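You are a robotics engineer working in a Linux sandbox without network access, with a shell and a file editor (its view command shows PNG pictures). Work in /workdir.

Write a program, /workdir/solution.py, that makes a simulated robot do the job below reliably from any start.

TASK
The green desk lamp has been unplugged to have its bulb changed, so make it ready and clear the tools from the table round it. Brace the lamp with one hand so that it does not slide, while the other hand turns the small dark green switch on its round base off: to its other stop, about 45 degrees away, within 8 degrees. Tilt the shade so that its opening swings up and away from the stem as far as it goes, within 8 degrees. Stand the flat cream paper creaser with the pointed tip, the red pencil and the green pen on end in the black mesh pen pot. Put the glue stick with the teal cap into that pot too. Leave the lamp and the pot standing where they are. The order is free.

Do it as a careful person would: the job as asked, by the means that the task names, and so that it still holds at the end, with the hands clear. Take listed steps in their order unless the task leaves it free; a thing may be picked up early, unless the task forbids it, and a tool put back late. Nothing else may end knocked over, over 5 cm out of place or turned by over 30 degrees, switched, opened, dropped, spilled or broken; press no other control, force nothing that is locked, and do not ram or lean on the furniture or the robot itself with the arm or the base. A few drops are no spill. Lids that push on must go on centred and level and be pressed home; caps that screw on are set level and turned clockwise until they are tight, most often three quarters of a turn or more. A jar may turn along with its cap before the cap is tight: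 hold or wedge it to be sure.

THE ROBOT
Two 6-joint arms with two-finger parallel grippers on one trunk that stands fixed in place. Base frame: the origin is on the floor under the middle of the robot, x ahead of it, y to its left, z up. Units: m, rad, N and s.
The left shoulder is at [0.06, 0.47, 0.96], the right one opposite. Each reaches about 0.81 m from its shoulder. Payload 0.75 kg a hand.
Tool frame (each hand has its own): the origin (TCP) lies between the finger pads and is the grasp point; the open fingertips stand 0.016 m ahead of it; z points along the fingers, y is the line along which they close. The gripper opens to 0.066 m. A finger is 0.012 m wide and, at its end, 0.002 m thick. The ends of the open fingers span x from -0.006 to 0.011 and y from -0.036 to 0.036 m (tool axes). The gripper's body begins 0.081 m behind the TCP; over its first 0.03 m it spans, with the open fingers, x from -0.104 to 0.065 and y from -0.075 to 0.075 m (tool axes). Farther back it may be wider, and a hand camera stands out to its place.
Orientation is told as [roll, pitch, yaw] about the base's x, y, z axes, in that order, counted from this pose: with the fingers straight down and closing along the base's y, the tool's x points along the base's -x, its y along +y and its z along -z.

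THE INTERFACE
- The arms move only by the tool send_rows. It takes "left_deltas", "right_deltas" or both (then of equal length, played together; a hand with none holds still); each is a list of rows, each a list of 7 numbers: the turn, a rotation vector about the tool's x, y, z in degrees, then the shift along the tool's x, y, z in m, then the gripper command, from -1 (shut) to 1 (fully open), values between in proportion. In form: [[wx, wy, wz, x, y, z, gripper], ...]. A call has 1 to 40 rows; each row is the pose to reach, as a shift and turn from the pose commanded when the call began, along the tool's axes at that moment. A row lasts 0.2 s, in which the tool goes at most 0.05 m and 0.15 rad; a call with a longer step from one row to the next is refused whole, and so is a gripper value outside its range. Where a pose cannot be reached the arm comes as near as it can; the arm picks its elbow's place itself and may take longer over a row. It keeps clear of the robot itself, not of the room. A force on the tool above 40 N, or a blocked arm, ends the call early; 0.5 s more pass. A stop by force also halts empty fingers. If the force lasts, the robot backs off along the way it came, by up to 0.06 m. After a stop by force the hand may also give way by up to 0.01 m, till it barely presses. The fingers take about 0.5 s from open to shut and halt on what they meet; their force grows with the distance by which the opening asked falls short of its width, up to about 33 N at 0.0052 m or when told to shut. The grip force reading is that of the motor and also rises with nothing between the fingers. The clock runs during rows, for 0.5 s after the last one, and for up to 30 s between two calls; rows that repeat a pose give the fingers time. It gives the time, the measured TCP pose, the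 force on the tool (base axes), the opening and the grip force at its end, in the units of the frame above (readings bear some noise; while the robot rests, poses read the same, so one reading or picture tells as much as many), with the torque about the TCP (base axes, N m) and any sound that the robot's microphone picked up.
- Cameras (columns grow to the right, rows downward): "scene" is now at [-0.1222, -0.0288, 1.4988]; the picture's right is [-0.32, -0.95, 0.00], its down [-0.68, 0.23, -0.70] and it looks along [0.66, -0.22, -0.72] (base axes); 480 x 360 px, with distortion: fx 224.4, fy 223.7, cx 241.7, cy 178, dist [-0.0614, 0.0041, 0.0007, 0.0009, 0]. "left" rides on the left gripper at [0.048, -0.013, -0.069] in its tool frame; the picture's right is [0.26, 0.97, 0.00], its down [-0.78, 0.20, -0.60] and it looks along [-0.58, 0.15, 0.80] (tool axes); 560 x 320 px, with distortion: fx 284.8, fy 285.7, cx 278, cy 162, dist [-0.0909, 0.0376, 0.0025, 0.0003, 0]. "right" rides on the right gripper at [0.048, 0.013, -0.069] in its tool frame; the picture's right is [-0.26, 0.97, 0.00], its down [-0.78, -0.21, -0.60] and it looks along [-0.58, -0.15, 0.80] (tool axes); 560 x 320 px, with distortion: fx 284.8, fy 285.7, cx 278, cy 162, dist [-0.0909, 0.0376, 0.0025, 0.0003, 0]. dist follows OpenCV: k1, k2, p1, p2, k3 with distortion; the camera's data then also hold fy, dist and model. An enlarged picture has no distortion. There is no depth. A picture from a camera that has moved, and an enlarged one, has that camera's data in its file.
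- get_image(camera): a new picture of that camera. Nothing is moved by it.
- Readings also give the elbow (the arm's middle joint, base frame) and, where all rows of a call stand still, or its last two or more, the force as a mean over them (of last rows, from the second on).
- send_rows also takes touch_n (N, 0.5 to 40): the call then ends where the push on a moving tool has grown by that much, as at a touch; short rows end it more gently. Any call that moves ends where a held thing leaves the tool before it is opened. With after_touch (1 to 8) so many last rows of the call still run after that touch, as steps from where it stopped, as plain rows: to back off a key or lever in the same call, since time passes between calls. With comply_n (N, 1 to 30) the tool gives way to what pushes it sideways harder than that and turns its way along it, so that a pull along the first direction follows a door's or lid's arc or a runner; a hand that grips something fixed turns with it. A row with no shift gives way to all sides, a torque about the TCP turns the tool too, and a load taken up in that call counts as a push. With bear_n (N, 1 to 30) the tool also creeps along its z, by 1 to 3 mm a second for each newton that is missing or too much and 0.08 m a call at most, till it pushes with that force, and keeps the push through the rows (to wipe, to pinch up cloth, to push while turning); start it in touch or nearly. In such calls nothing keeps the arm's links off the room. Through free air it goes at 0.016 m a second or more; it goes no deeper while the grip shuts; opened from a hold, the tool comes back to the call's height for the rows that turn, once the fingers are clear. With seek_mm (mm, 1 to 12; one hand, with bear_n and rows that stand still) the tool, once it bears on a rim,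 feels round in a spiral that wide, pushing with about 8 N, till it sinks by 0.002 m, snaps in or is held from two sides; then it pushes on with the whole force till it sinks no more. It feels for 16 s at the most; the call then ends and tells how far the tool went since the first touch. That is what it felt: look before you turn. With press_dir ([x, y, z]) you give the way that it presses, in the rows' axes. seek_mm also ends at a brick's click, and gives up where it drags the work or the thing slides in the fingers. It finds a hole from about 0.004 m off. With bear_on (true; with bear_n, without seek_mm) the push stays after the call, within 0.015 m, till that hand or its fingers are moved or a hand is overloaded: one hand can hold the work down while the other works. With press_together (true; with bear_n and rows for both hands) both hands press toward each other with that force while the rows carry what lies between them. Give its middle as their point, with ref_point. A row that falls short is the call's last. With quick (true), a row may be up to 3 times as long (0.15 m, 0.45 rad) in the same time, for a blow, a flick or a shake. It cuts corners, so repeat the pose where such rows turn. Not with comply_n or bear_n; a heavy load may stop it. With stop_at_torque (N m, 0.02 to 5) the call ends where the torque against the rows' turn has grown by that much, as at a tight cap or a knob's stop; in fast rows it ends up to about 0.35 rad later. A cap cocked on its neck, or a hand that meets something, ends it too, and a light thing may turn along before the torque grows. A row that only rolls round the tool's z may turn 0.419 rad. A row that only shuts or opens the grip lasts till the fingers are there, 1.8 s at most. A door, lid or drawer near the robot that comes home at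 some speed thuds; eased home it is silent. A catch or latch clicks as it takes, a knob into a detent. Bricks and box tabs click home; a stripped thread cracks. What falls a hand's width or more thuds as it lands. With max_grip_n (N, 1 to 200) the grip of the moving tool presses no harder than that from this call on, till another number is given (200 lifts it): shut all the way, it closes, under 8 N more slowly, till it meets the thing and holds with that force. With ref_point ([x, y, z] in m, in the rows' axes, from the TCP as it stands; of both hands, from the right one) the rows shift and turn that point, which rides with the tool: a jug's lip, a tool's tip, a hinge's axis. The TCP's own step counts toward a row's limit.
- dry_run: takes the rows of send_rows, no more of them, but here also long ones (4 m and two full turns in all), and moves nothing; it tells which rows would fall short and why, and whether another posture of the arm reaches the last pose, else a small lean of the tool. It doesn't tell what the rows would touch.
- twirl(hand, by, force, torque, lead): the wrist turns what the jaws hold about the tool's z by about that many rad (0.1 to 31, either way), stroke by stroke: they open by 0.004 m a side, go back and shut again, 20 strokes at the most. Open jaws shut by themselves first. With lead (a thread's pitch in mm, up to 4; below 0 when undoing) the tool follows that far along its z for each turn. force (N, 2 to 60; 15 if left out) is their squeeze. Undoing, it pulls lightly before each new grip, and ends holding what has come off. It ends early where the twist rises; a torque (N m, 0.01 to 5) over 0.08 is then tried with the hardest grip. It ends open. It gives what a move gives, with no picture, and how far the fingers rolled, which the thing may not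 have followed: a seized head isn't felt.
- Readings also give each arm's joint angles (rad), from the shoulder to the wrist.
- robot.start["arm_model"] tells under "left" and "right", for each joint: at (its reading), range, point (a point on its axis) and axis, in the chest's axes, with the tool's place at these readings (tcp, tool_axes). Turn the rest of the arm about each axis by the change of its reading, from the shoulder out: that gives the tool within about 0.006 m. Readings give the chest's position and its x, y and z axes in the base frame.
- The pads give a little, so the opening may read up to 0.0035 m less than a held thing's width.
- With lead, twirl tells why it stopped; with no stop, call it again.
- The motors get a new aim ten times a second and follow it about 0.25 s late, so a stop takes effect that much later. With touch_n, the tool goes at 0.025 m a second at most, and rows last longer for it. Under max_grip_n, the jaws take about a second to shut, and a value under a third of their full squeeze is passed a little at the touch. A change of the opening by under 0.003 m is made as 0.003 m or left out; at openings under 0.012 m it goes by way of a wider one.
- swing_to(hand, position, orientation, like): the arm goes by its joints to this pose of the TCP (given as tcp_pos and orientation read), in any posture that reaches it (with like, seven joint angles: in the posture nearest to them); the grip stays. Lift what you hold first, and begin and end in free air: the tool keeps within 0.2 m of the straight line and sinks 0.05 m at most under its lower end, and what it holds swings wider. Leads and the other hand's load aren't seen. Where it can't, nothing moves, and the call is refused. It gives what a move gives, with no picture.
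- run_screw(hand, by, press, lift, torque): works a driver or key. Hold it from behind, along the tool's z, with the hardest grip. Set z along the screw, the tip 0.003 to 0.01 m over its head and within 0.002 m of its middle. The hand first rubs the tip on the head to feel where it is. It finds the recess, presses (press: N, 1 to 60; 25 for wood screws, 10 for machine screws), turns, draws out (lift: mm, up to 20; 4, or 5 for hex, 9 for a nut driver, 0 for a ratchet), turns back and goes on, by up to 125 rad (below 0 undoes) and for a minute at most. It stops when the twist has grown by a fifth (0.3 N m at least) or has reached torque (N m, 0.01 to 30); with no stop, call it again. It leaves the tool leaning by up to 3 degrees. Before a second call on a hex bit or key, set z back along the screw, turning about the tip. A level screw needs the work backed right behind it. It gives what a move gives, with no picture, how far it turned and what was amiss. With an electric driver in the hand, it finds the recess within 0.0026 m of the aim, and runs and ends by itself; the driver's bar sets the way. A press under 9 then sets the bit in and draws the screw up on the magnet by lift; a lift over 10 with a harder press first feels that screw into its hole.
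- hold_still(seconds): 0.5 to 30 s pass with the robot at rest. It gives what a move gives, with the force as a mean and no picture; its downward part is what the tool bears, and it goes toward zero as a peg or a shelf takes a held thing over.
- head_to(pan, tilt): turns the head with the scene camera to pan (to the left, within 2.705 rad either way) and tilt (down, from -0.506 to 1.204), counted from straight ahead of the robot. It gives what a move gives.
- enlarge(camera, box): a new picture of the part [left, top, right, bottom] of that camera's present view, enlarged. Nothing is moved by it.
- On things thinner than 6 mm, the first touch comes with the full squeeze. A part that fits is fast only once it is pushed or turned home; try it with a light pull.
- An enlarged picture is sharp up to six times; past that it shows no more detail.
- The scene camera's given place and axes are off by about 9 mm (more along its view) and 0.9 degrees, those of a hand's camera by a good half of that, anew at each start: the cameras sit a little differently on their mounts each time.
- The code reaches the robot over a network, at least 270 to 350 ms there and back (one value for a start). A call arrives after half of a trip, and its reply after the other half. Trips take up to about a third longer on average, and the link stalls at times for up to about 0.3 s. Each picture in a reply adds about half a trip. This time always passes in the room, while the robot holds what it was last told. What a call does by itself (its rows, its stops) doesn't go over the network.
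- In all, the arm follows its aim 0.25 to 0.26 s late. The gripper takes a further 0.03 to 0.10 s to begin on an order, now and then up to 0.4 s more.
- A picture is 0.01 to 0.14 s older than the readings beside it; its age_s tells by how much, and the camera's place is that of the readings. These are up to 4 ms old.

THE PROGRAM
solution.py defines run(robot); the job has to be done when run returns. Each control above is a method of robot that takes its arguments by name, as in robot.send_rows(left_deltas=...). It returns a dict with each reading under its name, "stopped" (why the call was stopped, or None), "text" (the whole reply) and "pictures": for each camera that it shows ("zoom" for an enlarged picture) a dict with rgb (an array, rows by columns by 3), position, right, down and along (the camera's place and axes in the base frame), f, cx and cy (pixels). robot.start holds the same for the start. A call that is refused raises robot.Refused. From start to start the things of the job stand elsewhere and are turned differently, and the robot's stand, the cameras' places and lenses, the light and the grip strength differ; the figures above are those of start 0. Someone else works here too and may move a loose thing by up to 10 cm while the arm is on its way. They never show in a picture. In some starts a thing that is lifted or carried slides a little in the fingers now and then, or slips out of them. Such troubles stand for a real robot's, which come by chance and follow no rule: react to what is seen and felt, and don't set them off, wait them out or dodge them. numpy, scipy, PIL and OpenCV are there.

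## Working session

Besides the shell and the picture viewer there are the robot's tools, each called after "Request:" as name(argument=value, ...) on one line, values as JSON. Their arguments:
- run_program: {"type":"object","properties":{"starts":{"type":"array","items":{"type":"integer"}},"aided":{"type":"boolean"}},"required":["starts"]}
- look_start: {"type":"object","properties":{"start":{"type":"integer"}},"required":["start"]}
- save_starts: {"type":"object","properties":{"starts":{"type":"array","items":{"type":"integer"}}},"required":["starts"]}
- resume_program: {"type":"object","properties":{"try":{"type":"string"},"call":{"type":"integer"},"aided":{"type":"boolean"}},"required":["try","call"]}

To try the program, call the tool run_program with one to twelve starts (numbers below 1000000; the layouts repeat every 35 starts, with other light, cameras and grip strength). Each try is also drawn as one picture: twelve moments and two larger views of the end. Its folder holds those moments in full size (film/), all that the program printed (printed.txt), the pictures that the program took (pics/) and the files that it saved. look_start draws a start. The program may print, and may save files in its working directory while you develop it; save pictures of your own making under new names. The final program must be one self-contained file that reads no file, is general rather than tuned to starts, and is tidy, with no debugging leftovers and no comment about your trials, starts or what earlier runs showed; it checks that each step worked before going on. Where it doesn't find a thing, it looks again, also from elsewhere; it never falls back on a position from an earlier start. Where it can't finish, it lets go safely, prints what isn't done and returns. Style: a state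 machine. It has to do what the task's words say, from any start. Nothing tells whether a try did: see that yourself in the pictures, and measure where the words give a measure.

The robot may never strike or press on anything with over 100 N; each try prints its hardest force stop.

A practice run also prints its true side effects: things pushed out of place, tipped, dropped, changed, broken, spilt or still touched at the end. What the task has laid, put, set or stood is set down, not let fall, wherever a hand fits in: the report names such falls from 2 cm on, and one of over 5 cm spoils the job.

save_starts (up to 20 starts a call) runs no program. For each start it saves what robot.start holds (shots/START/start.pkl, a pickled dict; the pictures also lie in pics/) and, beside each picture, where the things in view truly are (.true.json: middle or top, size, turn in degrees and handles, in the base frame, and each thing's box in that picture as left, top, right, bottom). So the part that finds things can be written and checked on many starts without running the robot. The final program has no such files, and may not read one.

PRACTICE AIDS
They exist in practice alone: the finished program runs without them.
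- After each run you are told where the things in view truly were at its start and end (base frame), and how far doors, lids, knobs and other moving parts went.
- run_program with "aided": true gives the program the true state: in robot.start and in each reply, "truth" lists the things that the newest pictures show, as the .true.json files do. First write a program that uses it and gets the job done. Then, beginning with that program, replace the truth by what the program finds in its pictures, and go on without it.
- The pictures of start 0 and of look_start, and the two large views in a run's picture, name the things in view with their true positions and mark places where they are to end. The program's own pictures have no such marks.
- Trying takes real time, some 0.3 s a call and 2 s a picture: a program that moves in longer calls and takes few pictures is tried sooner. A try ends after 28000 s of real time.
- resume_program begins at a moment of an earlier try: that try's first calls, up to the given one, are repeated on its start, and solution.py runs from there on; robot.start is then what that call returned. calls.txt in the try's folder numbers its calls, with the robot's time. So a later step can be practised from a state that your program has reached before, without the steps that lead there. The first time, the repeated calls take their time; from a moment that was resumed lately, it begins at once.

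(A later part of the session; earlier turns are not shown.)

```bash
cd /workdir && cat src/10_geometry.py src/20_views.py
```

```text
"""Make the desk lamp ready and put the tools round it into the pen pot.

The parts, in order: geometry and kinematics; pictures and the calibration of arms and cameras
against the table's grain; outlines of the things and their search in the pictures; keeping clear;
moving; planning the steps; and the state machine (Job) that does the steps and checks each of them.
"""

from functools import cached_property, partial
from types import SimpleNamespace

import cv2
import numpy as np
from scipy.ndimage import binary_propagation, distance_transform_edt, label, map_coordinates
from scipy.spatial.transform import Rotation

TABLE = 0.75
UP = np.array([0.0, 0.0, 1.0])
FINGERS_DOWN = np.diag([-1.0, 1.0, -1.0])
SIDES = {"left": 1, "right": -1}
MAX_OPENING, EMPTY = 0.066, 0.002
# In tool axes: the middle of the fingers' ends, their two corners, and where the pads hold a thing.
FINGERTIP = np.array([0.0035, 0.0, 0.016])
FINGERTIP_CORNERS = FINGERTIP + np.outer([-0.005, 0.005], [1, 0, 0])
PADS = np.array([0.0035, 0.0, 0.011])


class Trouble(Exception):
    """A step did not work; the state machine decides how to go on."""


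# ---------------------------------------------------------------- geometry

def unit(v):
    v = np.asarray(v, float)
    return v / np.linalg.norm(v, axis=-1, keepdims=True)


def length(v):
    return np.linalg.norm(v, axis=-1)


def turn(rotvec):
    rotvec = np.array(rotvec, float)
    return Rotation.from_rotvec(rotvec.reshape(-1, 3)).as_matrix().reshape(rotvec.shape + (3,))


def turn_vector(matrix):
    return Rotation.from_matrix(matrix).as_rotvec()


def about_y(angle):
    return turn(np.multiply.outer(angle, [0.0, 1.0, 0.0]))


def about_z(angle):
    return turn(np.multiply.outer(angle, UP))


def heading(angle):
    """Level unit vector(s) at this bearing."""
    return np.stack([np.cos(angle), np.sin(angle), np.zeros_like(angle)], -1)


def bearing(v):
    return np.arctan2(v[..., 1], v[..., 0])


def leaning(towards, tilt, roll):
    """Tool axes with the fingers tilted from straight down towards a bearing, then rolled."""
    return about_z(towards) @ about_y(-np.asarray(tilt)) @ FINGERS_DOWN @ about_z(roll)


def relative(origin, axes, point, point_axes):
    """A pose as seen from a frame."""
    return np.einsum("...i,...ij->...j", point - origin, axes), np.swapaxes(axes, -1, -2) @ point_axes


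def combinations(*ranges):
    return [grid.ravel() for grid in np.meshgrid(*ranges, indexing="ij")]


def at_height(point, z):
    return np.array([point[0], point[1], z])


def ring(centre, radius, count=48):
    return centre + radius * heading(np.linspace(0, 2 * np.pi, count, endpoint=False))


# ---------------------------------------------------------------- kinematics

UPPER_ARM, FOREARM, HAND, ARM_BEND = 0.3059, 0.300, 0.1998, 0.196
# With the elbow any straighter, the joints' friction reads as a large force on the tool.
WRIST_REACH = 0.588
# The wrist's pitch is kept positive, so that no path crosses its singularity.
JOINT_LOW = np.array([-1.2, -1.2, 0.12, -2.92, 0.2, -2.85])
JOINT_HIGH = np.array([1.9, 1.185, 2.9, 2.92, 2.12, 2.85])
HOME = np.array([0.0, -0.335, 1.585, 0.0, 1.9, 0.0])


def shoulder(side):
    return np.array([0.06, 0.47 * side, 0.96])


def forward(side, q):
    """TCP, tool axes, elbow and forearm axes for joint angles (one set or many)."""
    q = np.asarray(q, float)
    base = about_z(-side * q[..., 0])
    elbow = shoulder(side) + UPPER_ARM * (base @ about_y(q[..., 1] + ARM_BEND))[..., 2]
    forearm = base @ about_y(q[..., 1] + q[..., 2]) @ about_z(-side * q[..., 3])
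    axes = forearm @ about_y(q[..., 4]) @ about_z(-side * q[..., 5])
    return elbow + FOREARM * forearm[..., 2] + HAND * axes[..., 2], axes, elbow, forearm


def inverse(side, tcp, axes):
    """Joint angles for tool poses, and how far (rad) they stay within their limits."""
    wrist = tcp - HAND * axes[..., 2] - shoulder(side)
    span = np.clip(length(wrist), 0.05, UPPER_ARM + FOREARM - 1e-6)
    slope = np.arctan2(length(wrist[..., :2]), wrist[..., 2])
    upper = slope - np.arccos((UPPER_ARM ** 2 + span ** 2 - FOREARM ** 2) / (2 * UPPER_ARM * span))
    lower = slope + np.arccos((FOREARM ** 2 + span ** 2 - UPPER_ARM ** 2) / (2 * FOREARM * span))
    rest = np.swapaxes(about_z(bearing(wrist)) @ about_y(lower), -1, -2) @ axes
    q = np.stack([-side * bearing(wrist), upper - ARM_BEND, lower - upper + ARM_BEND,
                  -side * np.arctan2(rest[..., 1, 2], rest[..., 0, 2]),
                  np.arccos(np.clip(rest[..., 2, 2], -1, 1)),
                  -side * np.arctan2(rest[..., 2, 1], -rest[..., 2, 0])], -1)
    room = np.minimum(q - JOINT_LOW, JOINT_HIGH - q).min(-1)
    return q, np.minimum(room, 5 * (WRIST_REACH - length(wrist)))


def wrist_room(side, q):
    """How far the wrist is from where the arm can't be steered: over the shoulder, or at full stretch."""
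    tcp, axes, _, _ = forward(side, q)
    wrist = tcp - HAND * axes[..., 2] - shoulder(side)
    return np.minimum(length(wrist[..., :2]) - 0.07, WRIST_REACH + 0.04 - length(wrist))


def joint_loads(side, q):
    """Rough torque of the arm's weight on joints 2 to 5."""
    tcp, axes, elbow, forearm = forward(side, q)
    wrist = tcp - HAND * axes[:, 2]
    pitch = heading(np.pi / 2 - side * q[0])
    weights = [(6.5, tcp - 0.1 * axes[:, 2]), (7.5, 0.4 * elbow + 0.6 * wrist), (8.0, (shoulder(side) + elbow) / 2)]
    joints = [(shoulder(side), pitch, 3), (elbow, pitch, 2), (wrist, -side * forearm[:, 2], 1),
              (wrist, forearm[:, 1], 1)]
    return np.array([sum(np.cross(axis, at - point)[2] * -weight for weight, at in weights[:count])
                     for point, axis, count in joints])


# ---------------------------------------------------------------- pictures

PIXEL = 0.001


class View:
    """A picture with its camera's lens and calibrated pose."""

    def __init__(self, picture, position, axes, clear=None):
        self.picture, self.position, self.axes = picture, position, axes
        self.rgb = picture["rgb"]
        self.size = np.array(self.rgb.shape[1::-1])
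        self.focal = np.array([picture["f"], picture.get("fy", picture["f"])])
        self.centre = np.array([picture["cx"], picture["cy"]])
        self.dist = np.array(picture.get("dist", np.zeros(5)), float)
        self.clear = np.ones(self.rgb.shape[:2], np.uint8) if clear is None else clear

    @cached_property
    def colours(self):
        return colour_maps(self.rgb, self.clear > 0)

    @cached_property
    def edges(self):
        """For each pixel, the way across the edges there as a vector at twice its angle; NaN where it is unseen."""
        down, right = np.gradient(np.log(blur(self.rgb, 0.8) + 10), axis=(0, 1))
        terms = right ** 2 - down ** 2, 2 * right * down, right ** 2 + down ** 2
        cosine, sine, total = (blur(term.mean(-1), 1.3) for term in terms)
        vectors = np.dstack([cosine, sine]) / (total[..., None] + 0.0004)
        return np.where(self.clear[..., None] > 0, vectors, np.float32("nan"))

    def project(self, points):
        local = (points - self.position) @ self.axes
        depth = np.maximum(local[..., 2], 1e-4)
        x, y = np.clip(local[..., 0] / depth, -1.6, 1.6), np.clip(local[..., 1] / depth, -1.6, 1.6)
        k1, k2, p1, p2, k3 = self.dist
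        r2 = x * x + y * y
        gain = 1 + r2 * (k1 + r2 * (k2 + r2 * k3))
        bent = [x * gain + 2 * p1 * x * y + p2 * (r2 + 2 * x * x), y * gain + p1 * (r2 + 2 * y * y) + 2 * p2 * x * y]
        return np.stack(bent, -1) * self.focal + self.centre

    def colour_at(self, points, colour):
        """How well the picture fits a colour (or one for each column) at a 2-D array of points."""
        pixels = self.project(points).astype(np.float32)
        pixels[(pixels[..., 1] < 0) | (pixels[..., 1] > self.size[1] - 1)] = -1e5
        pixels[..., 1] += colour * self.size[1]
        return cv2.remap(self.colours.reshape(-1, self.size[0]), pixels, None, cv2.INTER_LINEAR, borderValue=np.nan)

    def edges_along(self, loops):
        """How well the picture's edges follow rows of points that form closed curves, from -1 to 1 at each point."""
        pixels = self.project(loops)
        x, y = np.moveaxis(unit(np.roll(pixels, 1, 1) - np.roll(pixels, -1, 1) + 1e-9), -1, 0)
        edges = cv2.remap(self.edges, pixels.astype(np.float32), None, cv2.INTER_LINEAR, borderValue=(np.nan, np.nan))
        return edges[..., 0] * (y * y - x * x) - 2 * edges[..., 1] * x * y

    def outline(self, points):
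        """The outline of a convex solid in the picture."""
        ahead = points[(points - self.position) @ self.axes[:, 2] > 0.004]
        return cv2.convexHull(np.round(self.project(ahead)).astype(np.int32)) if len(ahead) > 2 else None

    def hide(self, solids):
        """Mark what lies behind these convex solids as unseen."""
        for outline in map(self.outline, solids):
            if outline is not None:
                cv2.fillConvexPoly(self.clear, outline, 0)
        return self

    def unmasked(self):
        return View(self.picture, self.position, self.axes)

    def local_rays(self, pixels):
        lens = np.array([[self.focal[0], 0, self.centre[0]], [0, self.focal[1], self.centre[1]], [0, 0, 1]])
        flat = cv2.undistortPoints(np.array(pixels, float).reshape(-1, 1, 2), lens, self.dist).reshape(-1, 2)
        return np.c_[flat, np.ones(len(flat))]

    def on_level(self, pixels, z):
        return meet_level(self.position, self.local_rays(pixels) @ self.axes.T, z)

    def resample(self, points, image=None):
        """The picture's colours at a 2-D array of points, and which of them are seen."""
        pixels = np.concatenate([self.project(points[k:k + 20]).astype(np.float32) for k in range(0, len(points), 20)])
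        image = self.rgb if image is None else image
        return (cv2.remap(image, pixels, None, cv2.INTER_LINEAR, borderMode=cv2.BORDER_REPLICATE),
                cv2.remap(self.clear, pixels, None, cv2.INTER_NEAREST) > 0)


def meet_level(origin, rays, z):
    return origin + rays * ((z - origin[2]) / rays[..., 2:])


def camera_axes(picture):
    return turn(turn_vector(np.array([picture["right"], picture["down"], picture["along"]]).T))


def level_grid(low, high, z):
    """Points of a level patch: rows run along x, columns along y."""
    x, y = np.meshgrid(*[np.arange(start, end - 1e-6, PIXEL) for start, end in zip(low, high)], indexing="ij")
    return np.stack([x, y, np.full_like(x, z)], -1).astype(np.float32)


def blur(image, sigma):
    return cv2.GaussianBlur(image.astype(np.float32), (0, 0), sigma)


def shrink(mask, size):
    return cv2.erode(mask.astype(np.uint8), np.ones((size, size), np.uint8)) > 0


def wooden(image, warmth=1.14):
    r, g, b = np.moveaxis(blur(image, 1.2), -1, 0)
    return (r > 1.06 * g) & (r > warmth * b) & (r > 18) & (r < 2.8 * g)


def ramp(value, low, high):
    return np.clip((value - low) / (high - low), 0, 1)


LAMP_GREEN, DARK_GREEN, RED, PEN_GREEN, TEAL, WHITE, BLACK, GREY = range(8)


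def colour_maps(image, seen):
    """How well each pixel fits each of the colours above, from 0 to 1; NaN where it is unseen."""
    r, g, b = np.moveaxis(np.log(blur(image, 0.8) + 4), -1, 0)
    green, blue = g - r, b - g
    wood = (green < -0.25) & (green > -0.8) & (blue < -0.45) & seen
    level = np.median(r[wood]) if wood.mean() > 0.03 else 4.75
    lit = ramp(g - level, -1.9, -1.4)
    pale = ramp(np.abs(green), 0.3, 0.15) * ramp(np.abs(blue), 0.45, 0.25)
    maps = np.array([
        ramp(green, -0.22, -0.02) * ramp(blue, -0.3, -0.55) * lit,
        ramp(green, 0.15, 0.45) * ramp(blue, -0.3, -0.55),
        ramp(blue - green, 0.1, 0.6) * ramp(green, -0.2, -0.4),
        ramp(green, -0.05, 0.25) * ramp(blue, -1.0, -0.75) * ramp(blue, 0.0, -0.15) * lit,
        ramp(green, 0.2, 0.5) * ramp(blue, -0.45, -0.28) * lit,
        ramp(b - level, -0.55, 0.75) * pale,
        ramp(r - level, 0.15, -0.85),
        ramp(b - r, -0.7, 0.0) * ramp(g - level, 0.7, 0.3)], np.float32)
    return np.where(seen, maps, np.float32("nan"))


def grain(image, seen):
    """The wood's grain with even contrast, and where there is wood."""
    mask = shrink(wooden(image) & seen, 5)
    grey = np.log(image.astype(np.float32) @ np.float32([0.5, 0.4, 0.1]) + 5) * mask
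    band = mask * (blur(grey, 1) / (blur(mask, 1) + 1e-4) - blur(grey, 4) / (blur(mask, 4) + 1e-4))
    return band / np.sqrt(blur(band * band, 10) + 1e-5), mask


class TableMap(View):
    """Enlarged scene pictures, stitched into what that camera would see looking straight down."""

    LOW, HIGH = np.array([0.15, -0.55]), np.array([0.85, 0.60])

    def __init__(self, views):
        self.points = level_grid(self.LOW, self.HIGH, TABLE)
        position, self.scene_axes = views[0].position, views[0].axes
        total, weight = 0, 0
        for view in views:
            image, seen = view.resample(self.points)
            share = cv2.distanceTransform(seen.astype(np.uint8), cv2.DIST_L2, 3).clip(0, 200)
            total, weight = total + image * share[..., None], weight + share
        row, column = (position[:2] - self.LOW) / PIXEL
        picture = {"rgb": (total / np.maximum(weight, 1e-3)[..., None]).astype(np.uint8),
                   "f": (position[2] - TABLE) / PIXEL, "cx": column, "cy": row}
        super().__init__(picture, position, np.array([[0, 1, 0], [1, 0, 0], [0, 0, -1.0]]),
                         (weight > 0).astype(np.uint8))
        self.grain, self.wood = grain(self.rgb, weight > 0)

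    def cell(self, point):
        index = np.round((np.asarray(point)[..., :2] - self.LOW) / PIXEL).astype(int)
        return np.clip(index, 0, np.array(self.clear.shape) - 1)

    def scene_rays(self, points):
        return (points - self.position) @ self.scene_axes

    def match(self, view, scene_pose, reach, tolerance):
        """Pixels of a hand picture whose grain is found in the map, with the scene camera's rays to it."""
        (top, left), (bottom, right) = self.cell(view.position - 0.4), self.cell(view.position + 0.4)
        points = self.points[top:bottom, left:right]

        def corrected(map_points):
            return meet_level(scene_pose[0], self.scene_rays(map_points) @ scene_pose[1].T, TABLE)

        image, seen = view.resample(corrected(points))
        distance = length(points - view.position)
        band, mask = grain(image, seen & (distance < min(0.48, 3.0 * (view.position[2] - TABLE))))
        padded = np.pad(self.grain, reach)[top:, left:]
        half = 24 if mask.sum() > 20000 else 15
        step = int(np.clip(np.sqrt(mask.sum() / 150), 7, 24))
        found = []
        for i in range(half, band.shape[0] - half, step):
            for j in range(half, band.shape[1] - half, step):
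                patch = np.s_[i - half:i + half + 1, j - half:j + half + 1]
                if mask[patch].mean() < 0.6:
                    continue
                window = padded[i - half:i + half + 1 + 2 * reach, j - half:j + half + 1 + 2 * reach]
                fit = cv2.matchTemplate(window, band[patch], cv2.TM_CCOEFF_NORMED)
                _, best, _, (col, row) = cv2.minMaxLoc(fit)
                if best > 0.33 and 0 < col < 2 * reach and 0 < row < 2 * reach:
                    shift = [row - reach + peak(*fit[row - 1:row + 2, col]),
                             col - reach + peak(*fit[row, col - 1:col + 2]), 0]
                    found.append((points[i, j], points[i, j] + PIXEL * np.array(shift)))
        if len(found) < 12:
            return None
        expected, actual = np.array(found).transpose(1, 0, 2)
        _, agree = cv2.findHomography(expected[:, :2] / PIXEL, actual[:, :2] / PIXEL, cv2.RANSAC, tolerance / PIXEL)
        if agree is None or agree.sum() < max(12, 0.2 * len(found)):
            return None
        agree = agree.ravel() > 0
        return view.local_rays(view.project(corrected(expected[agree]))), self.scene_rays(actual[agree])


def peak(before, best, after):
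    return 0.5 * (before - after) / (before - 2 * best + after - 1e-9)


# ---------------------------------------------------------------- calibration

# Outline of the two open fingertips as the right hand's camera sees them (tool axes).
FINGER_OUTLINES = np.array([
    [(15.3, -49.1, -20), (8.2, -32.1, 16), (-1.7, -32.2, 16), (-7.2, -30.6, -20)],
    [(-17.4, 37.2, -20), (-1.4, 32.7, 16), (8.5, 32.9, 16), (14.6, 51.6, -20)]]) / 1000


class Calibration:
    """Running estimate of what the readings get wrong.

    It holds the pose error of the scene camera and, for each arm, the joints' zero errors, their
    sag under load and the pose error of the hand camera. Each hand picture that is matched with
    the table map refines it; the joints' play at that moment is estimated along with it.
    """

    SCENE_SPREAD = [0.012] * 3 + [0.01] * 3
    ARM_SPREAD = [0.015, 0.015, 0.02, 0.04, 0.03, 0.08] + [0.002, 0.003, 0.006, 0.006] + [0.005] * 3 + [0.006] * 3
    PLAY = np.array([0.002, 0.0015, 0.002, 0.002, 0.003, 0.0025])

    def __init__(self):
        self.state = np.zeros(6 + 2 * len(self.ARM_SPREAD))
        self.information = np.diag(np.array(self.SCENE_SPREAD + 2 * self.ARM_SPREAD) ** -2.0)
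        self.play = {side: np.zeros(6) for side in SIDES.values()}
        self.matches = {side: 0 for side in SIDES.values()}
        self.mount = {}

    def part(self, side):
        start = 6 + (side < 0) * len(self.ARM_SPREAD)
        return slice(start, start + len(self.ARM_SPREAD))

    def scene_pose(self, position, axes, state=None):
        error = (self.state if state is None else state)[:6]
        return position + axes @ error[:3], axes @ turn(error[3:])

    def scene_view(self, picture):
        return View(picture, *self.scene_pose(np.array(picture["position"]), camera_axes(picture)))

    def joint_errors(self, side, q, state=None, play=None):
        error = (self.state if state is None else state)[self.part(side)]
        return error[:6] + np.r_[0, error[6:10] * joint_loads(side, q), 0] + (self.play[side] if play is None else play)

    def camera_in_tool(self, side, state=None):
        error = (self.state if state is None else state)[self.part(side)]
        position, axes = self.mount[side]
        return position + error[10:13], turn(error[13:]) @ axes

    def hand_pose(self, side, q, state=None, play=None):
        tcp, axes, _, _ = forward(side, q + self.joint_errors(side, q, state, play))
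        position, lens_axes = self.camera_in_tool(side, state)
        return tcp + axes @ position, axes @ lens_axes

    def update(self, side, misfit):
        """Gauss-Newton steps on misfit(state, play), weighed against what is known so far."""
        count = len(self.state)
        prior = np.zeros((count + 6, count + 6))
        prior[:count, :count], prior[count:, count:] = self.information, np.diag(self.PLAY ** -2)
        start = np.r_[self.state, np.zeros(6)]
        active = np.r_[:6, self.part(side), count:count + 6]
        z = start.copy()
        for _ in range(3):
            residual = misfit(z[:count], z[count:])
            slope = np.zeros((len(residual), len(z)))
            for k in active:
                nudged = z + 1e-6 * (np.arange(len(z)) == k)
                slope[:, k] = (misfit(nudged[:count], nudged[count:]) - residual) / 1e-6
            total = prior + slope.T @ slope
            z = z - np.linalg.solve(total, prior @ (z - start) + slope.T @ residual)
        information = np.linalg.inv(np.linalg.inv(total)[:count, :count])
        return z[:count], z[count:], information, (z - start) @ prior @ (z - start)

    def register(self, side, q, picture, clear, table, scene_picture):
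        """Match a hand picture with the map and learn from it. Tells whether that worked."""
        state, play = self.state, self.play[side]
        scene = np.array(scene_picture["position"]), camera_axes(scene_picture)
        stages = [(14, 0.0015, [0]), (5, 0.001, [0])]
        if self.matches[side] < 2:
            stages.insert(0, (55, 0.002, [0] if self.matches[side] else np.arange(-0.12, 0.13, 0.04)))
        for reach, tolerance, rolls in stages:
            views = [View(picture, *self.hand_pose(side, q + roll * np.eye(6)[5], state, play), clear)
                     for roll in rolls]
            found = [table.match(view, self.scene_pose(*scene, state), reach, tolerance) for view in views]
            if not any(found):
                return False
            hand_rays, scene_rays = max(filter(None, found), key=lambda pairs: len(pairs[0]))
            noise = np.array([0.0004, 0.0007]) * np.sqrt(max(1, len(hand_rays) / 12))

            def misfit(state, play):
                position, axes = self.hand_pose(side, q, state, play)
                origin, scene_axes = self.scene_pose(*scene, state)
                by_hand = meet_level(position, hand_rays @ axes.T, TABLE)
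                gap = by_hand - meet_level(origin, scene_rays @ scene_axes.T, TABLE)
                return (gap[:, :2] / noise).ravel()

            state, play, information, surprise = self.update(side, misfit)
        if surprise > 120:
            return False
        self.state, self.play[side], self.information = state, play, information
        self.matches[side] += 1
        return True

    def fit_fingertips(self, side, picture):
        """Find where the hand camera sits from the outline of the open fingers."""
        red = blur(np.log(picture["rgb"][..., 0] + 10.0), 0.8)
        view = View(picture, *self.mount[side])
        corners = FINGER_OUTLINES * [1, -side, 1]
        points = np.concatenate([np.linspace(finger[k], finger[k + 1], n)[1:-1]
                                 for finger in corners for k, n in enumerate((22, 10, 22))])
        along = np.concatenate([np.tile(finger[k + 1] - finger[k], (n - 2, 1))
                                for finger in corners for k, n in enumerate((22, 10, 22))])
        outward = -side * unit(view.project(points + 0.01 * along) - view.project(points)) @ [[0, -1], [1, 0]]

        def sharpness(shifts, width):
            pixels = view.project(points - shifts[:, None])
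            return np.tanh(2 * (sample(red, pixels + width * outward) - sample(red, pixels - width * outward))).mean(1)

        shift = np.zeros(3)
        for span, step, width in ((0.016, 0.001, 3.0), (0.0015, 0.00025, 1.2)):
            shifts = shift + np.array(combinations(*[np.arange(-span, span + step / 2, step)] * 3)).T
            edge = np.concatenate([sharpness(some, width) for some in np.array_split(shifts, 20)])
            shift = shifts[edge.argmax()]
        if edge.max() < 0.35:
            return
        seen = view.project(corners.reshape(-1, 3) - shift)

        def misfit(state, _):
            placed = View(picture, *self.camera_in_tool(side, state))
            return ((placed.project(corners.reshape(-1, 3)) - seen) / 2.5).ravel()

        self.state, _, self.information, _ = self.update(side, misfit)


def sample(image, pixels):
    return map_coordinates(image, [pixels[..., 1], pixels[..., 0]], order=1, mode="nearest")
```

```bash
cd /workdir && cat src/40_planning.py src/50_arm.py
```

```text
# ---------------------------------------------------------------- keeping clear

# No way may have less than the least gap. One that runs into a doubt counts as having a gap between the two.
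LEAST_GAP, DOUBT_GAP = 0.002, 0.003
PLATFORM_FRONT, PLATFORM_TOP = 0.17, 0.835


def finger_balls(opening):
    """Balls (x, y, z, radius in tool axes) that fill the two fingers."""
    rows = ((14, 2, (0.5, 6.5)), (7, 3, (-2, 8)), (-1, 4.5, (-4, 9.5)), (-11, 6.5, (-6, 11)),
            (-23, 9, (-9, 12)), (-36, 11, (-13, 15)), (-51, 12, (-19, 0, 19)), (-68, 12, (-11, 11)))
    one = np.array([(x, r, z, r) for z, r, xs in rows for x in xs]) / 1000 + [0, opening / 2, 0, 0]
    return np.r_[one, one * [1, -1, 1, 1]]


def finger_solids(opening):
    """Corners of two wedges that cover the fingers with a little to spare."""
    sections = np.array([(18, -4, 10, 4), (-20, -20, 18, 21), (-58, -35, 33, 28)]) / 1000
    sections = np.concatenate([np.linspace(a, b, 6) for a, b in zip(sections, sections[1:])])
    wedge = np.array([(x, opening / 2 + y, z) for z, back, front, thick in sections for x in (back, front)
                      for y in (-0.0025, thick)])
    return np.array([wedge, wedge * [1, -1, 1]])


def body_balls(side):
    """Balls that cover the rail, the two camera housings and the wrist with a little to spare."""
    rail = [(x, y, -88, 15) for x in (-12, 12) for y in np.linspace(-62, 62, 7)]
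    housing = [(x, y, z, 19) for x, z in ((-77, -124), (-102, -113)) for y in (-12, 12)] + [(-48, 0, -130, 16)]
    camera = [(53, -13 * side, -82, 16), (33, -13 * side, -86, 9)]
    wrist = [(-6, 0, -120, 34), (0, 0, -160, 36), (0, 0, -200, 38)]
    return (np.array(rail + housing + camera + wrist) + [0, 0, 0, 3]) / 1000


def hand_balls(side, opening):
    return np.r_[finger_balls(opening), body_balls(side)]


def arm_balls(side, q, carried):
    """Centres and radii of the balls of a whole arm; carried are those that ride on the tool."""
    tcp, axes, elbow, forearm = forward(side, q)
    hand = tcp[:, None] + carried[:, :3] @ np.swapaxes(axes, 1, 2)
    lower = elbow[:, None] + np.linspace(0, 0.26, 7)[:, None] * forearm[:, None, :, 2]
    upper = elbow[:, None] + np.array([0.2, 0.4, 0.6])[:, None] * (shoulder(side) - elbow)[:, None]
    radii = np.r_[carried[:, 3], [0.05, 0.043, 0.041, 0.045, 0.055, 0.055, 0.047], [0.065] * 3]
    return np.concatenate([hand, lower, upper], 1), radii


def corner_distance(a, b):
    """Signed distance from a square corner, given the distances from its two faces."""
    return np.hypot(np.maximum(a, 0), np.maximum(b, 0)) + np.minimum(np.maximum(a, b), 0)


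def cone_distance(start, end, start_radius, end_radius, points):
    """Signed distance of points from a solid cone with flat ends."""
    size = length(end - start)
    offset = points - start
    along = offset @ ((end - start) / size)
    radial = np.sqrt(np.maximum(np.einsum("...i,...i", offset, offset) - along ** 2, 0))
    flare = (end_radius - start_radius) / size
    side = (radial - start_radius - flare * np.clip(along, 0, size)) / np.hypot(1, flare)
    return corner_distance(side, np.maximum(-along, along - size))


def solids(cones):
    """Distance functions of cones."""
    return [partial(cone_distance, *cone) for cone in cones]


def table_distance(points):
    return points[..., 2] - TABLE


def platform_distance(points):
    return corner_distance(points[..., 0] - PLATFORM_FRONT, points[..., 2] - PLATFORM_TOP)


def balls_distance(centres, radii, points):
    squares = (points ** 2).sum(-1)[..., None] - 2 * points @ centres.T + (centres ** 2).sum(-1)
    return (np.sqrt(np.maximum(squares, 0)) - radii).min(-1)


class Space:
    """The room that one arm has to move in.

    Obstacles, targets and doubts are distance functions. The working balls among the carried
    ones may touch the targets; doubts are kept clear of where that can be done.
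    """

    def __init__(self, side, carried, obstacles, targets, doubts, working):
        self.side, self.carried, self.obstacles, self.targets, self.doubts = side, carried, obstacles, targets, doubts
        self.working = np.flatnonzero(working)

    def clearance(self, q):
        q = np.asarray(q)
        flat = q.reshape(-1, 6)
        gaps = [self.batch(flat[k:k + 400]) for k in range(0, len(flat), 400)]
        return np.concatenate(gaps or [np.zeros(0)]).reshape(q.shape[:-1])

    def batch(self, q):
        centres, radii = arm_balls(self.side, q, self.carried)

        def nearest(distances):
            return np.min([distance(centres) for distance in distances] + [np.ones(centres.shape[:2])], 0) - radii

        target, doubt = nearest(self.targets), nearest(self.doubts)
        target[:, self.working] = 1.0
        hand = len(self.carried)
        own = length(centres[:, :hand] - shoulder(self.side) + 0.04 * UP) - radii[:hand] - 0.11
        doubt = np.maximum(doubt, DOUBT_GAP + 0.02 * doubt)
        things = np.min([nearest(self.obstacles), target, doubt], (0, 2))
        return np.min([things, own.min(-1), wrist_room(self.side, q)], 0)

    def route(self, start, goal, risk=None, margin=0.025):
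        """Waypoints from start to goal that keep the margin, or as much of it as the two ends allow."""
        ends = np.array([start, goal])
        at_ends = self.clearance(ends)

        def passable(a, b):
            q = np.linspace(a, b, 2 + int(travel(a, b) / 0.012))
            needed = np.min([gap - 0.003 + 0.1 * travel(q, end) for gap, end in zip(at_ends, ends)], 0)
            return np.all(self.clearance(q) > np.minimum(margin, needed))

        path = ends if passable(start, goal) else explore(start, goal, passable)
        return improve(path, passable, risk) if risk and travel(start, goal) > 0.08 else path


def explore(start, goal, passable):
    """A passable path, found by growing a tree from each end till the two meet."""
    rng = np.random.default_rng(0)
    trees = [[(start,)], [(goal,)]]
    for attempt in range(1500):
        own, other = trees[attempt % 2], trees[1 - attempt % 2]
        aim = start + rng.uniform() * (goal - start) + rng.normal(size=6) * [0.3, 0.4, 0.4, 0.5, 0.5, 0.5]
        aim = np.clip(aim, JOINT_LOW, JOINT_HIGH)
        branch = min(own, key=lambda path: travel(path[-1], aim))
        aim = branch[-1] + (aim - branch[-1]) * min(1, rng.uniform(0.05, 0.3) / travel(branch[-1], aim))
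        if not passable(branch[-1], aim):
            continue
        own.append(branch + (aim,))
        link = min(other, key=lambda path: travel(path[-1], aim))
        if passable(aim, link[-1]):
            path = list(own[-1] + link[::-1])[::1 - 2 * (attempt % 2)]
            short = [0]
            while short[-1] < len(path) - 1:
                short.append(next(k for k in range(len(path) - 1, short[-1], -1)
                                  if k == short[-1] + 1 or passable(path[short[-1]], path[k])))
            return np.array([path[k] for k in short])
    raise Trouble("there is no clear way for the arm")


def improve(path, passable, risk):
    """Bend a passable path so that it gets shorter and keeps to postures of little risk."""
    def cost(a, b, c):
        return travel([a, b], [b, c]) @ (1 + risk(np.linspace([a, b], [b, c], 7)).mean(0))

    rng = np.random.default_rng(0)
    path = np.insert(path, np.arange(1, len(path)), (path[1:] + path[:-1]) / 2, 0)
    for k in rng.integers(1, len(path) - 1, 250 * (len(path) - 2)):
        before, old, after = path[k - 1:k + 2]
        new = old + rng.uniform(0, 0.4) * ((before + after) / 2 - old) + rng.uniform(0, 0.15) * rng.normal(size=6)
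        new = np.clip(new, JOINT_LOW, JOINT_HIGH)
        better = cost(before, new, after) < cost(before, old, after) - 0.002
        if better and passable(before, new) and passable(new, after):
            path[k] = new
    return path


def travel(a, b):
    """About how far the hand's parts go between two postures."""
    return length((np.asarray(a) - b) * [0.55, 0.55, 0.42, 0.18, 0.22, 0.12])


def solve_line(side, tcps, axes):
    """Joint angles along rows of poses (..., n), and the least room that they leave to the limits."""
    q, room = inverse(side, tcps, np.broadcast_to(axes, tcps.shape + (3,)))
    smooth = np.abs(np.diff(q, axis=-2)).max((-1, -2), initial=0) < 1.0
    return q, np.where(smooth, room.min(-1), -1.0)


def merit(room, gap):
    """How good a way is, from the room to the joints' limits and the gap to the surroundings."""
    good = (room > 0.02) & (gap > LEAST_GAP)
    ease = np.sqrt(ramp(room, 0, 0.3)) + 2 * np.sqrt(ramp(gap, LEAST_GAP, 0.02))
    return np.where(good, ease - 4 * np.sqrt(ramp(gap, DOUBT_GAP, LEAST_GAP)), -np.inf)


def judge(side, tcps, axes, spaces, bonus=0.0, most=1500):
    """Joint angles and merit of many ways, each a few poses (ways, poses, 3) with a space for each pose."""
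    q, room = solve_line(side, tcps, axes)
    hope = merit(room, 1.0) + bonus
    alive = np.argsort(-hope)[:min(most, np.isfinite(hope).sum())]
    gap = np.zeros(len(q))
    gap[alive] = 1.0
    for k, space in reversed(list(enumerate(spaces))):
        gap[alive] = np.minimum(gap[alive], space.clearance(q[alive, k]))
        alive = alive[gap[alive] > LEAST_GAP]
    return q, merit(room, gap) + bonus


# ---------------------------------------------------------------- moving

class Servo:
    """Learns how far from its command each joint comes to rest: its sag, less the friction in its way."""

    # For each joint, in mrad: the offset, the sag per N m of load, the friction, and the friction per N m.
    EXPECTED = [(0, 0, 2.5, 0), (-3.4, 2.9, 10.8, 1.2), (0, 0, 8.5, 0), (0, 20, 4, 0), (0, 5, 6, 0), (0, 0, 6, 0)]
    SPREAD = [(2, 0, 1, 0), (3, 0.5, 2, 0.3), (2, 0.7, 2, 0), (5, 15, 2, 0), (2, 6, 2, 0), (4, 0, 2, 0)]
    DRIFT = [(3, 0, 1, 0), (4, 0, 2, 0), (4, 0, 1.5, 0), (9, 0, 1.5, 0), (4, 0, 1.5, 0), (8, 0, 1.5, 0)]

    def __init__(self, side):
        self.side, self.terms = side, np.array(self.EXPECTED) / 1000
        self.doubt = self.variances(self.SPREAD)

    @staticmethod
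    def variances(spreads):
        return np.eye(4) * (np.array(spreads)[:, None] / 1000) ** 2

    def factors(self, q, direction):
        load = np.r_[0, joint_loads(self.side, q), 0]
        return np.c_[np.ones(6), load, -direction, -direction * np.abs(load)]

    def offset(self, q, direction):
        return (self.factors(q, direction) * self.terms).sum(1)

    def learn(self, q, direction, offset, distance):
        """A Kalman step for the joints that have just moved."""
        self.doubt += self.variances(self.DRIFT) * (0.02 + distance)
        factors = self.factors(q, direction) * np.abs(direction)[:, None]
        link = np.einsum("jab,jb->ja", self.doubt, factors)
        gain = link / ((link * factors).sum(1, keepdims=True) + 0.0012 ** 2)
        self.terms += gain * np.clip(offset - self.offset(q, direction), -0.015, 0.015)[:, None]
        self.doubt -= gain[:, :, None] * link[:, None]


class Arm:
    """One arm, moved in calibrated joint angles with its sag and friction allowed for."""

    def __init__(self, rig, name):
        self.rig, self.name, self.side = rig, name, SIDES[name]
        self.servo = Servo(self.side)
        self.command, self.grip = self.read_joints(), 1.0
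        self.way_out, self.anchored = [], False

    def read_joints(self):
        return np.delete(np.array(self.rig.state[self.name + "_joint angles"], float), 2)

    def joints(self):
        q = self.read_joints()
        return q + self.rig.calibration.joint_errors(self.side, q)

    def pose(self):
        return forward(self.side, self.joints())[:2]

    def opening(self):
        return self.rig.state[self.name + "_opening"]

    def force(self):
        return self.rig.state[self.name + "_ft_force"]

    def balls(self):
        centres, radii = arm_balls(self.side, self.joints()[None], hand_balls(self.side, self.opening()))
        return centres[0], radii

    def distance(self):
        """The distance function of this arm as it stands, with a margin."""
        centres, radii = self.balls()
        return partial(balls_distance, centres, radii + 0.012)

    def follow(self, waypoints, speed=0.2, free=True):
        """Go through waypoints, easing in and out, and let the joints relax there.

        Free means that the arm touches nothing, so that the servo can learn from the move.
        """
        waypoints = np.array(waypoints)
        marks = np.r_[0, np.cumsum(travel(waypoints[1:], waypoints[:-1]) + 1e-9)]
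        count = int(np.ceil(1.5 * marks[-1] / (0.2 * speed)))
        ease = np.linspace(0, 1, count + 2)[1:]
        path = np.stack([np.interp(marks[-1] * ease ** 2 * (3 - 2 * ease), marks, q) for q in waypoints.T], -1)
        commands, turning_point, direction = [], waypoints[0], np.zeros(6)
        for q in path:
            moved = np.abs(q - turning_point) > 0.002
            direction = np.where(moved, np.sign(q - turning_point), direction)
            turning_point = np.where(moved, q, turning_point)
            commands.append(self.command_for(q, direction))
        self.send(commands + [commands[-1], commands[-1], self.command_for(path[-1], 0.25 * direction)])
        if free and travel(path[-1], HOME) > 0.1:
            self.servo.learn(path[-1], direction, self.read_joints() - commands[-1], marks[-1])

    def command_for(self, q, direction):
        return q - self.rig.calibration.joint_errors(self.side, q) - self.servo.offset(q, direction)

    def send(self, commands):
        """Play joint commands as rows of tool poses."""
        fine = []
        for a, b in zip([self.command] + commands[:-1], commands):
            (p, q), (r, s) = forward(self.side, [a, b])[:2]
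            steps = max(length(q - p) / 0.045, length(turn_vector(r.T @ s)) / 0.135, 1e-3)
            fine.extend(np.linspace(a, b, 1 + int(np.ceil(steps)))[1:])
        for k in range(0, len(fine), 40):
            origin, origin_axes = forward(self.side, self.command)[:2]
            tcps, axes = forward(self.side, fine[k:k + 40])[:2]
            rows = np.c_[np.degrees(turn_vector(origin_axes.T @ axes)), (tcps - origin) @ origin_axes,
                         np.full(len(tcps), self.grip)]
            reply = self.rig.call("send_rows", **{self.name + "_deltas": rows.tolist()})
            self.command = fine[k:k + 40][-1]
            if reply["stopped"] or "out of reach" in reply["text"]:
                self.command, self.anchored = self.command_for(self.joints(), np.zeros(6)), False
                raise Trouble(f"the {self.name} arm was stopped: {reply['stopped'] or 'out of reach'}")

    def anchor(self):
        """Command the home pose outright, so that the rows count from a known pose."""
        tcp, axes = forward(self.side, HOME)[:2]
        reply = self.rig.call("swing_to", hand=self.name, position=tcp.tolist(), like=np.insert(HOME, 2, 0).tolist(),
                              orientation=Rotation.from_matrix(axes @ FINGERS_DOWN).as_euler("xyz").tolist())
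        self.anchored = not reply["stopped"]
        self.command = HOME if self.anchored else self.command_for(self.joints(), np.zeros(6))

    def settle(self, goal, tolerance=0.0015):
        """Nudge the arm until the tool rests at this posture."""
        for _ in range(3):
            if length(self.pose()[0] - forward(self.side, goal)[0]) < tolerance:
                break
            self.follow([self.joints(), goal])

    def line(self, tcp, axes=None, speed=0.08, settle=False, free=True):
        """Move the tool straight to a pose."""
        start, start_axes = self.pose()
        axes = start_axes if axes is None else axes
        share = np.linspace(0, 1, 9)[:, None]
        q, room = solve_line(self.side, start + share * (tcp - start),
                             start_axes @ turn(share * turn_vector(start_axes.T @ axes)))
        if room < -0.06:
            raise Trouble(f"the {self.name} arm can't go that way")
        self.follow(q, speed, free)
        if settle:
            self.settle(q[-1])

    def press_along(self, postures, speed=0.03):
        """Go through postures against a resistance, adding to each aim what the arm lags by, within bounds."""
        aim, lag = self.joints(), 0
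        for q in postures:
            self.follow([aim, q + lag], speed, free=False)
            aim = q + lag
            lag = (aim - self.joints()) * min(1, 0.022 / travel(aim, self.joints()))

    def holds(self):
        return self.grip == -1 and self.opening() > EMPTY

    def back_off(self):
        """Take the noted way out from among the things."""
        while self.way_out:
            self.line(self.pose()[0] + self.way_out.pop(0), free=False)

    def set_opening(self, opening):
        self.grip = float(np.clip(2 * opening / MAX_OPENING - 1, -1, 1))
        self.send([self.command] * 4)


class Rig:
    """The robot with its latest readings, its cameras and their calibration."""

    def __init__(self, robot):
        self.robot, self.state = robot, robot.start
        self.calibration = Calibration()
        self.arms = {name: Arm(self, name) for name in SIDES}
        self.overview, self.table = None, None
        for name, side in SIDES.items():
            picture = robot.start["pictures"][name]
            axes = Rotation.from_euler("xyz", robot.start[name + "_orientation"]).as_matrix() @ FINGERS_DOWN
            self.calibration.mount[side] = (axes.T @ (picture["position"] - np.array(robot.start[name + "_tcp_pos"])),
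                                            axes.T @ camera_axes(picture))

    def call(self, control, **arguments):
        try:
            reply = getattr(self.robot, control)(**arguments)
        except self.robot.Refused as refusal:
            raise Trouble(f"{control} was refused: {refusal}") from refusal
        if "clock" in reply:
            self.state = reply
        return reply

    def picture(self, camera):
        return self.call("get_image", camera=camera)["pictures"][camera]

    def arm_solids(self, arms):
        corners = unit(np.array(combinations(*[[-1, 0, 1]] * 3)).T + 1e-9)
        return [centre + 1.05 * radius * corners for arm in arms for centre, radius in zip(*arm.balls())]

    def close_up(self, points, least=84):
        """An enlarged scene picture that holds these points."""
        view = self.calibration.scene_view(self.overview)
        pixels = view.project(np.reshape(points, (-1, 3)))
        width = min(max(least, *(np.ptp(pixels, axis=0) * [1, 4 / 3])), view.size[0])
        half = np.array([width / 2, width * 3 / 8])
        middle = np.clip((pixels.min(0) + pixels.max(0)) / 2, half, view.size - half)
        box = np.round(np.r_[middle - half, middle + half]).astype(int).tolist()
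        picture = self.call("enlarge", camera="scene", box=box)["pictures"]["zoom"]
        return self.calibration.scene_view(picture).hide(self.arm_solids(self.arms.values()))

    def tiles(self, xs, ys):
        """Enlarged pictures of the table between these lines."""
        return [self.close_up([(x, y, TABLE) for x in depth for y in (width[0] - 0.015, width[1] + 0.015)])
                for depth in zip(xs, xs[1:]) for width in zip(ys, ys[1:])]

    def map_table(self):
        self.call("head_to", pan=0.0, tilt=0.85)
        self.overview = self.picture("scene")
        self.table = TableMap(self.tiles([0.19, 0.44, 0.8], [-0.53, -0.26, 0.01, 0.28, 0.55]))

    def hand_look(self, arm):
        """A hand picture; where it shows enough of the table, it also refines the calibration."""
        picture, q = self.picture(arm.name), arm.read_joints()
        clear = View(picture, *self.calibration.camera_in_tool(arm.side)).hide(finger_solids(arm.opening())).clear
        self.calibration.register(arm.side, q, picture, clear, self.table, self.overview)
        others = [other for other in self.arms.values() if other is not arm]
        return View(picture, *self.calibration.hand_pose(arm.side, q), clear).hide(self.arm_solids(others))
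```

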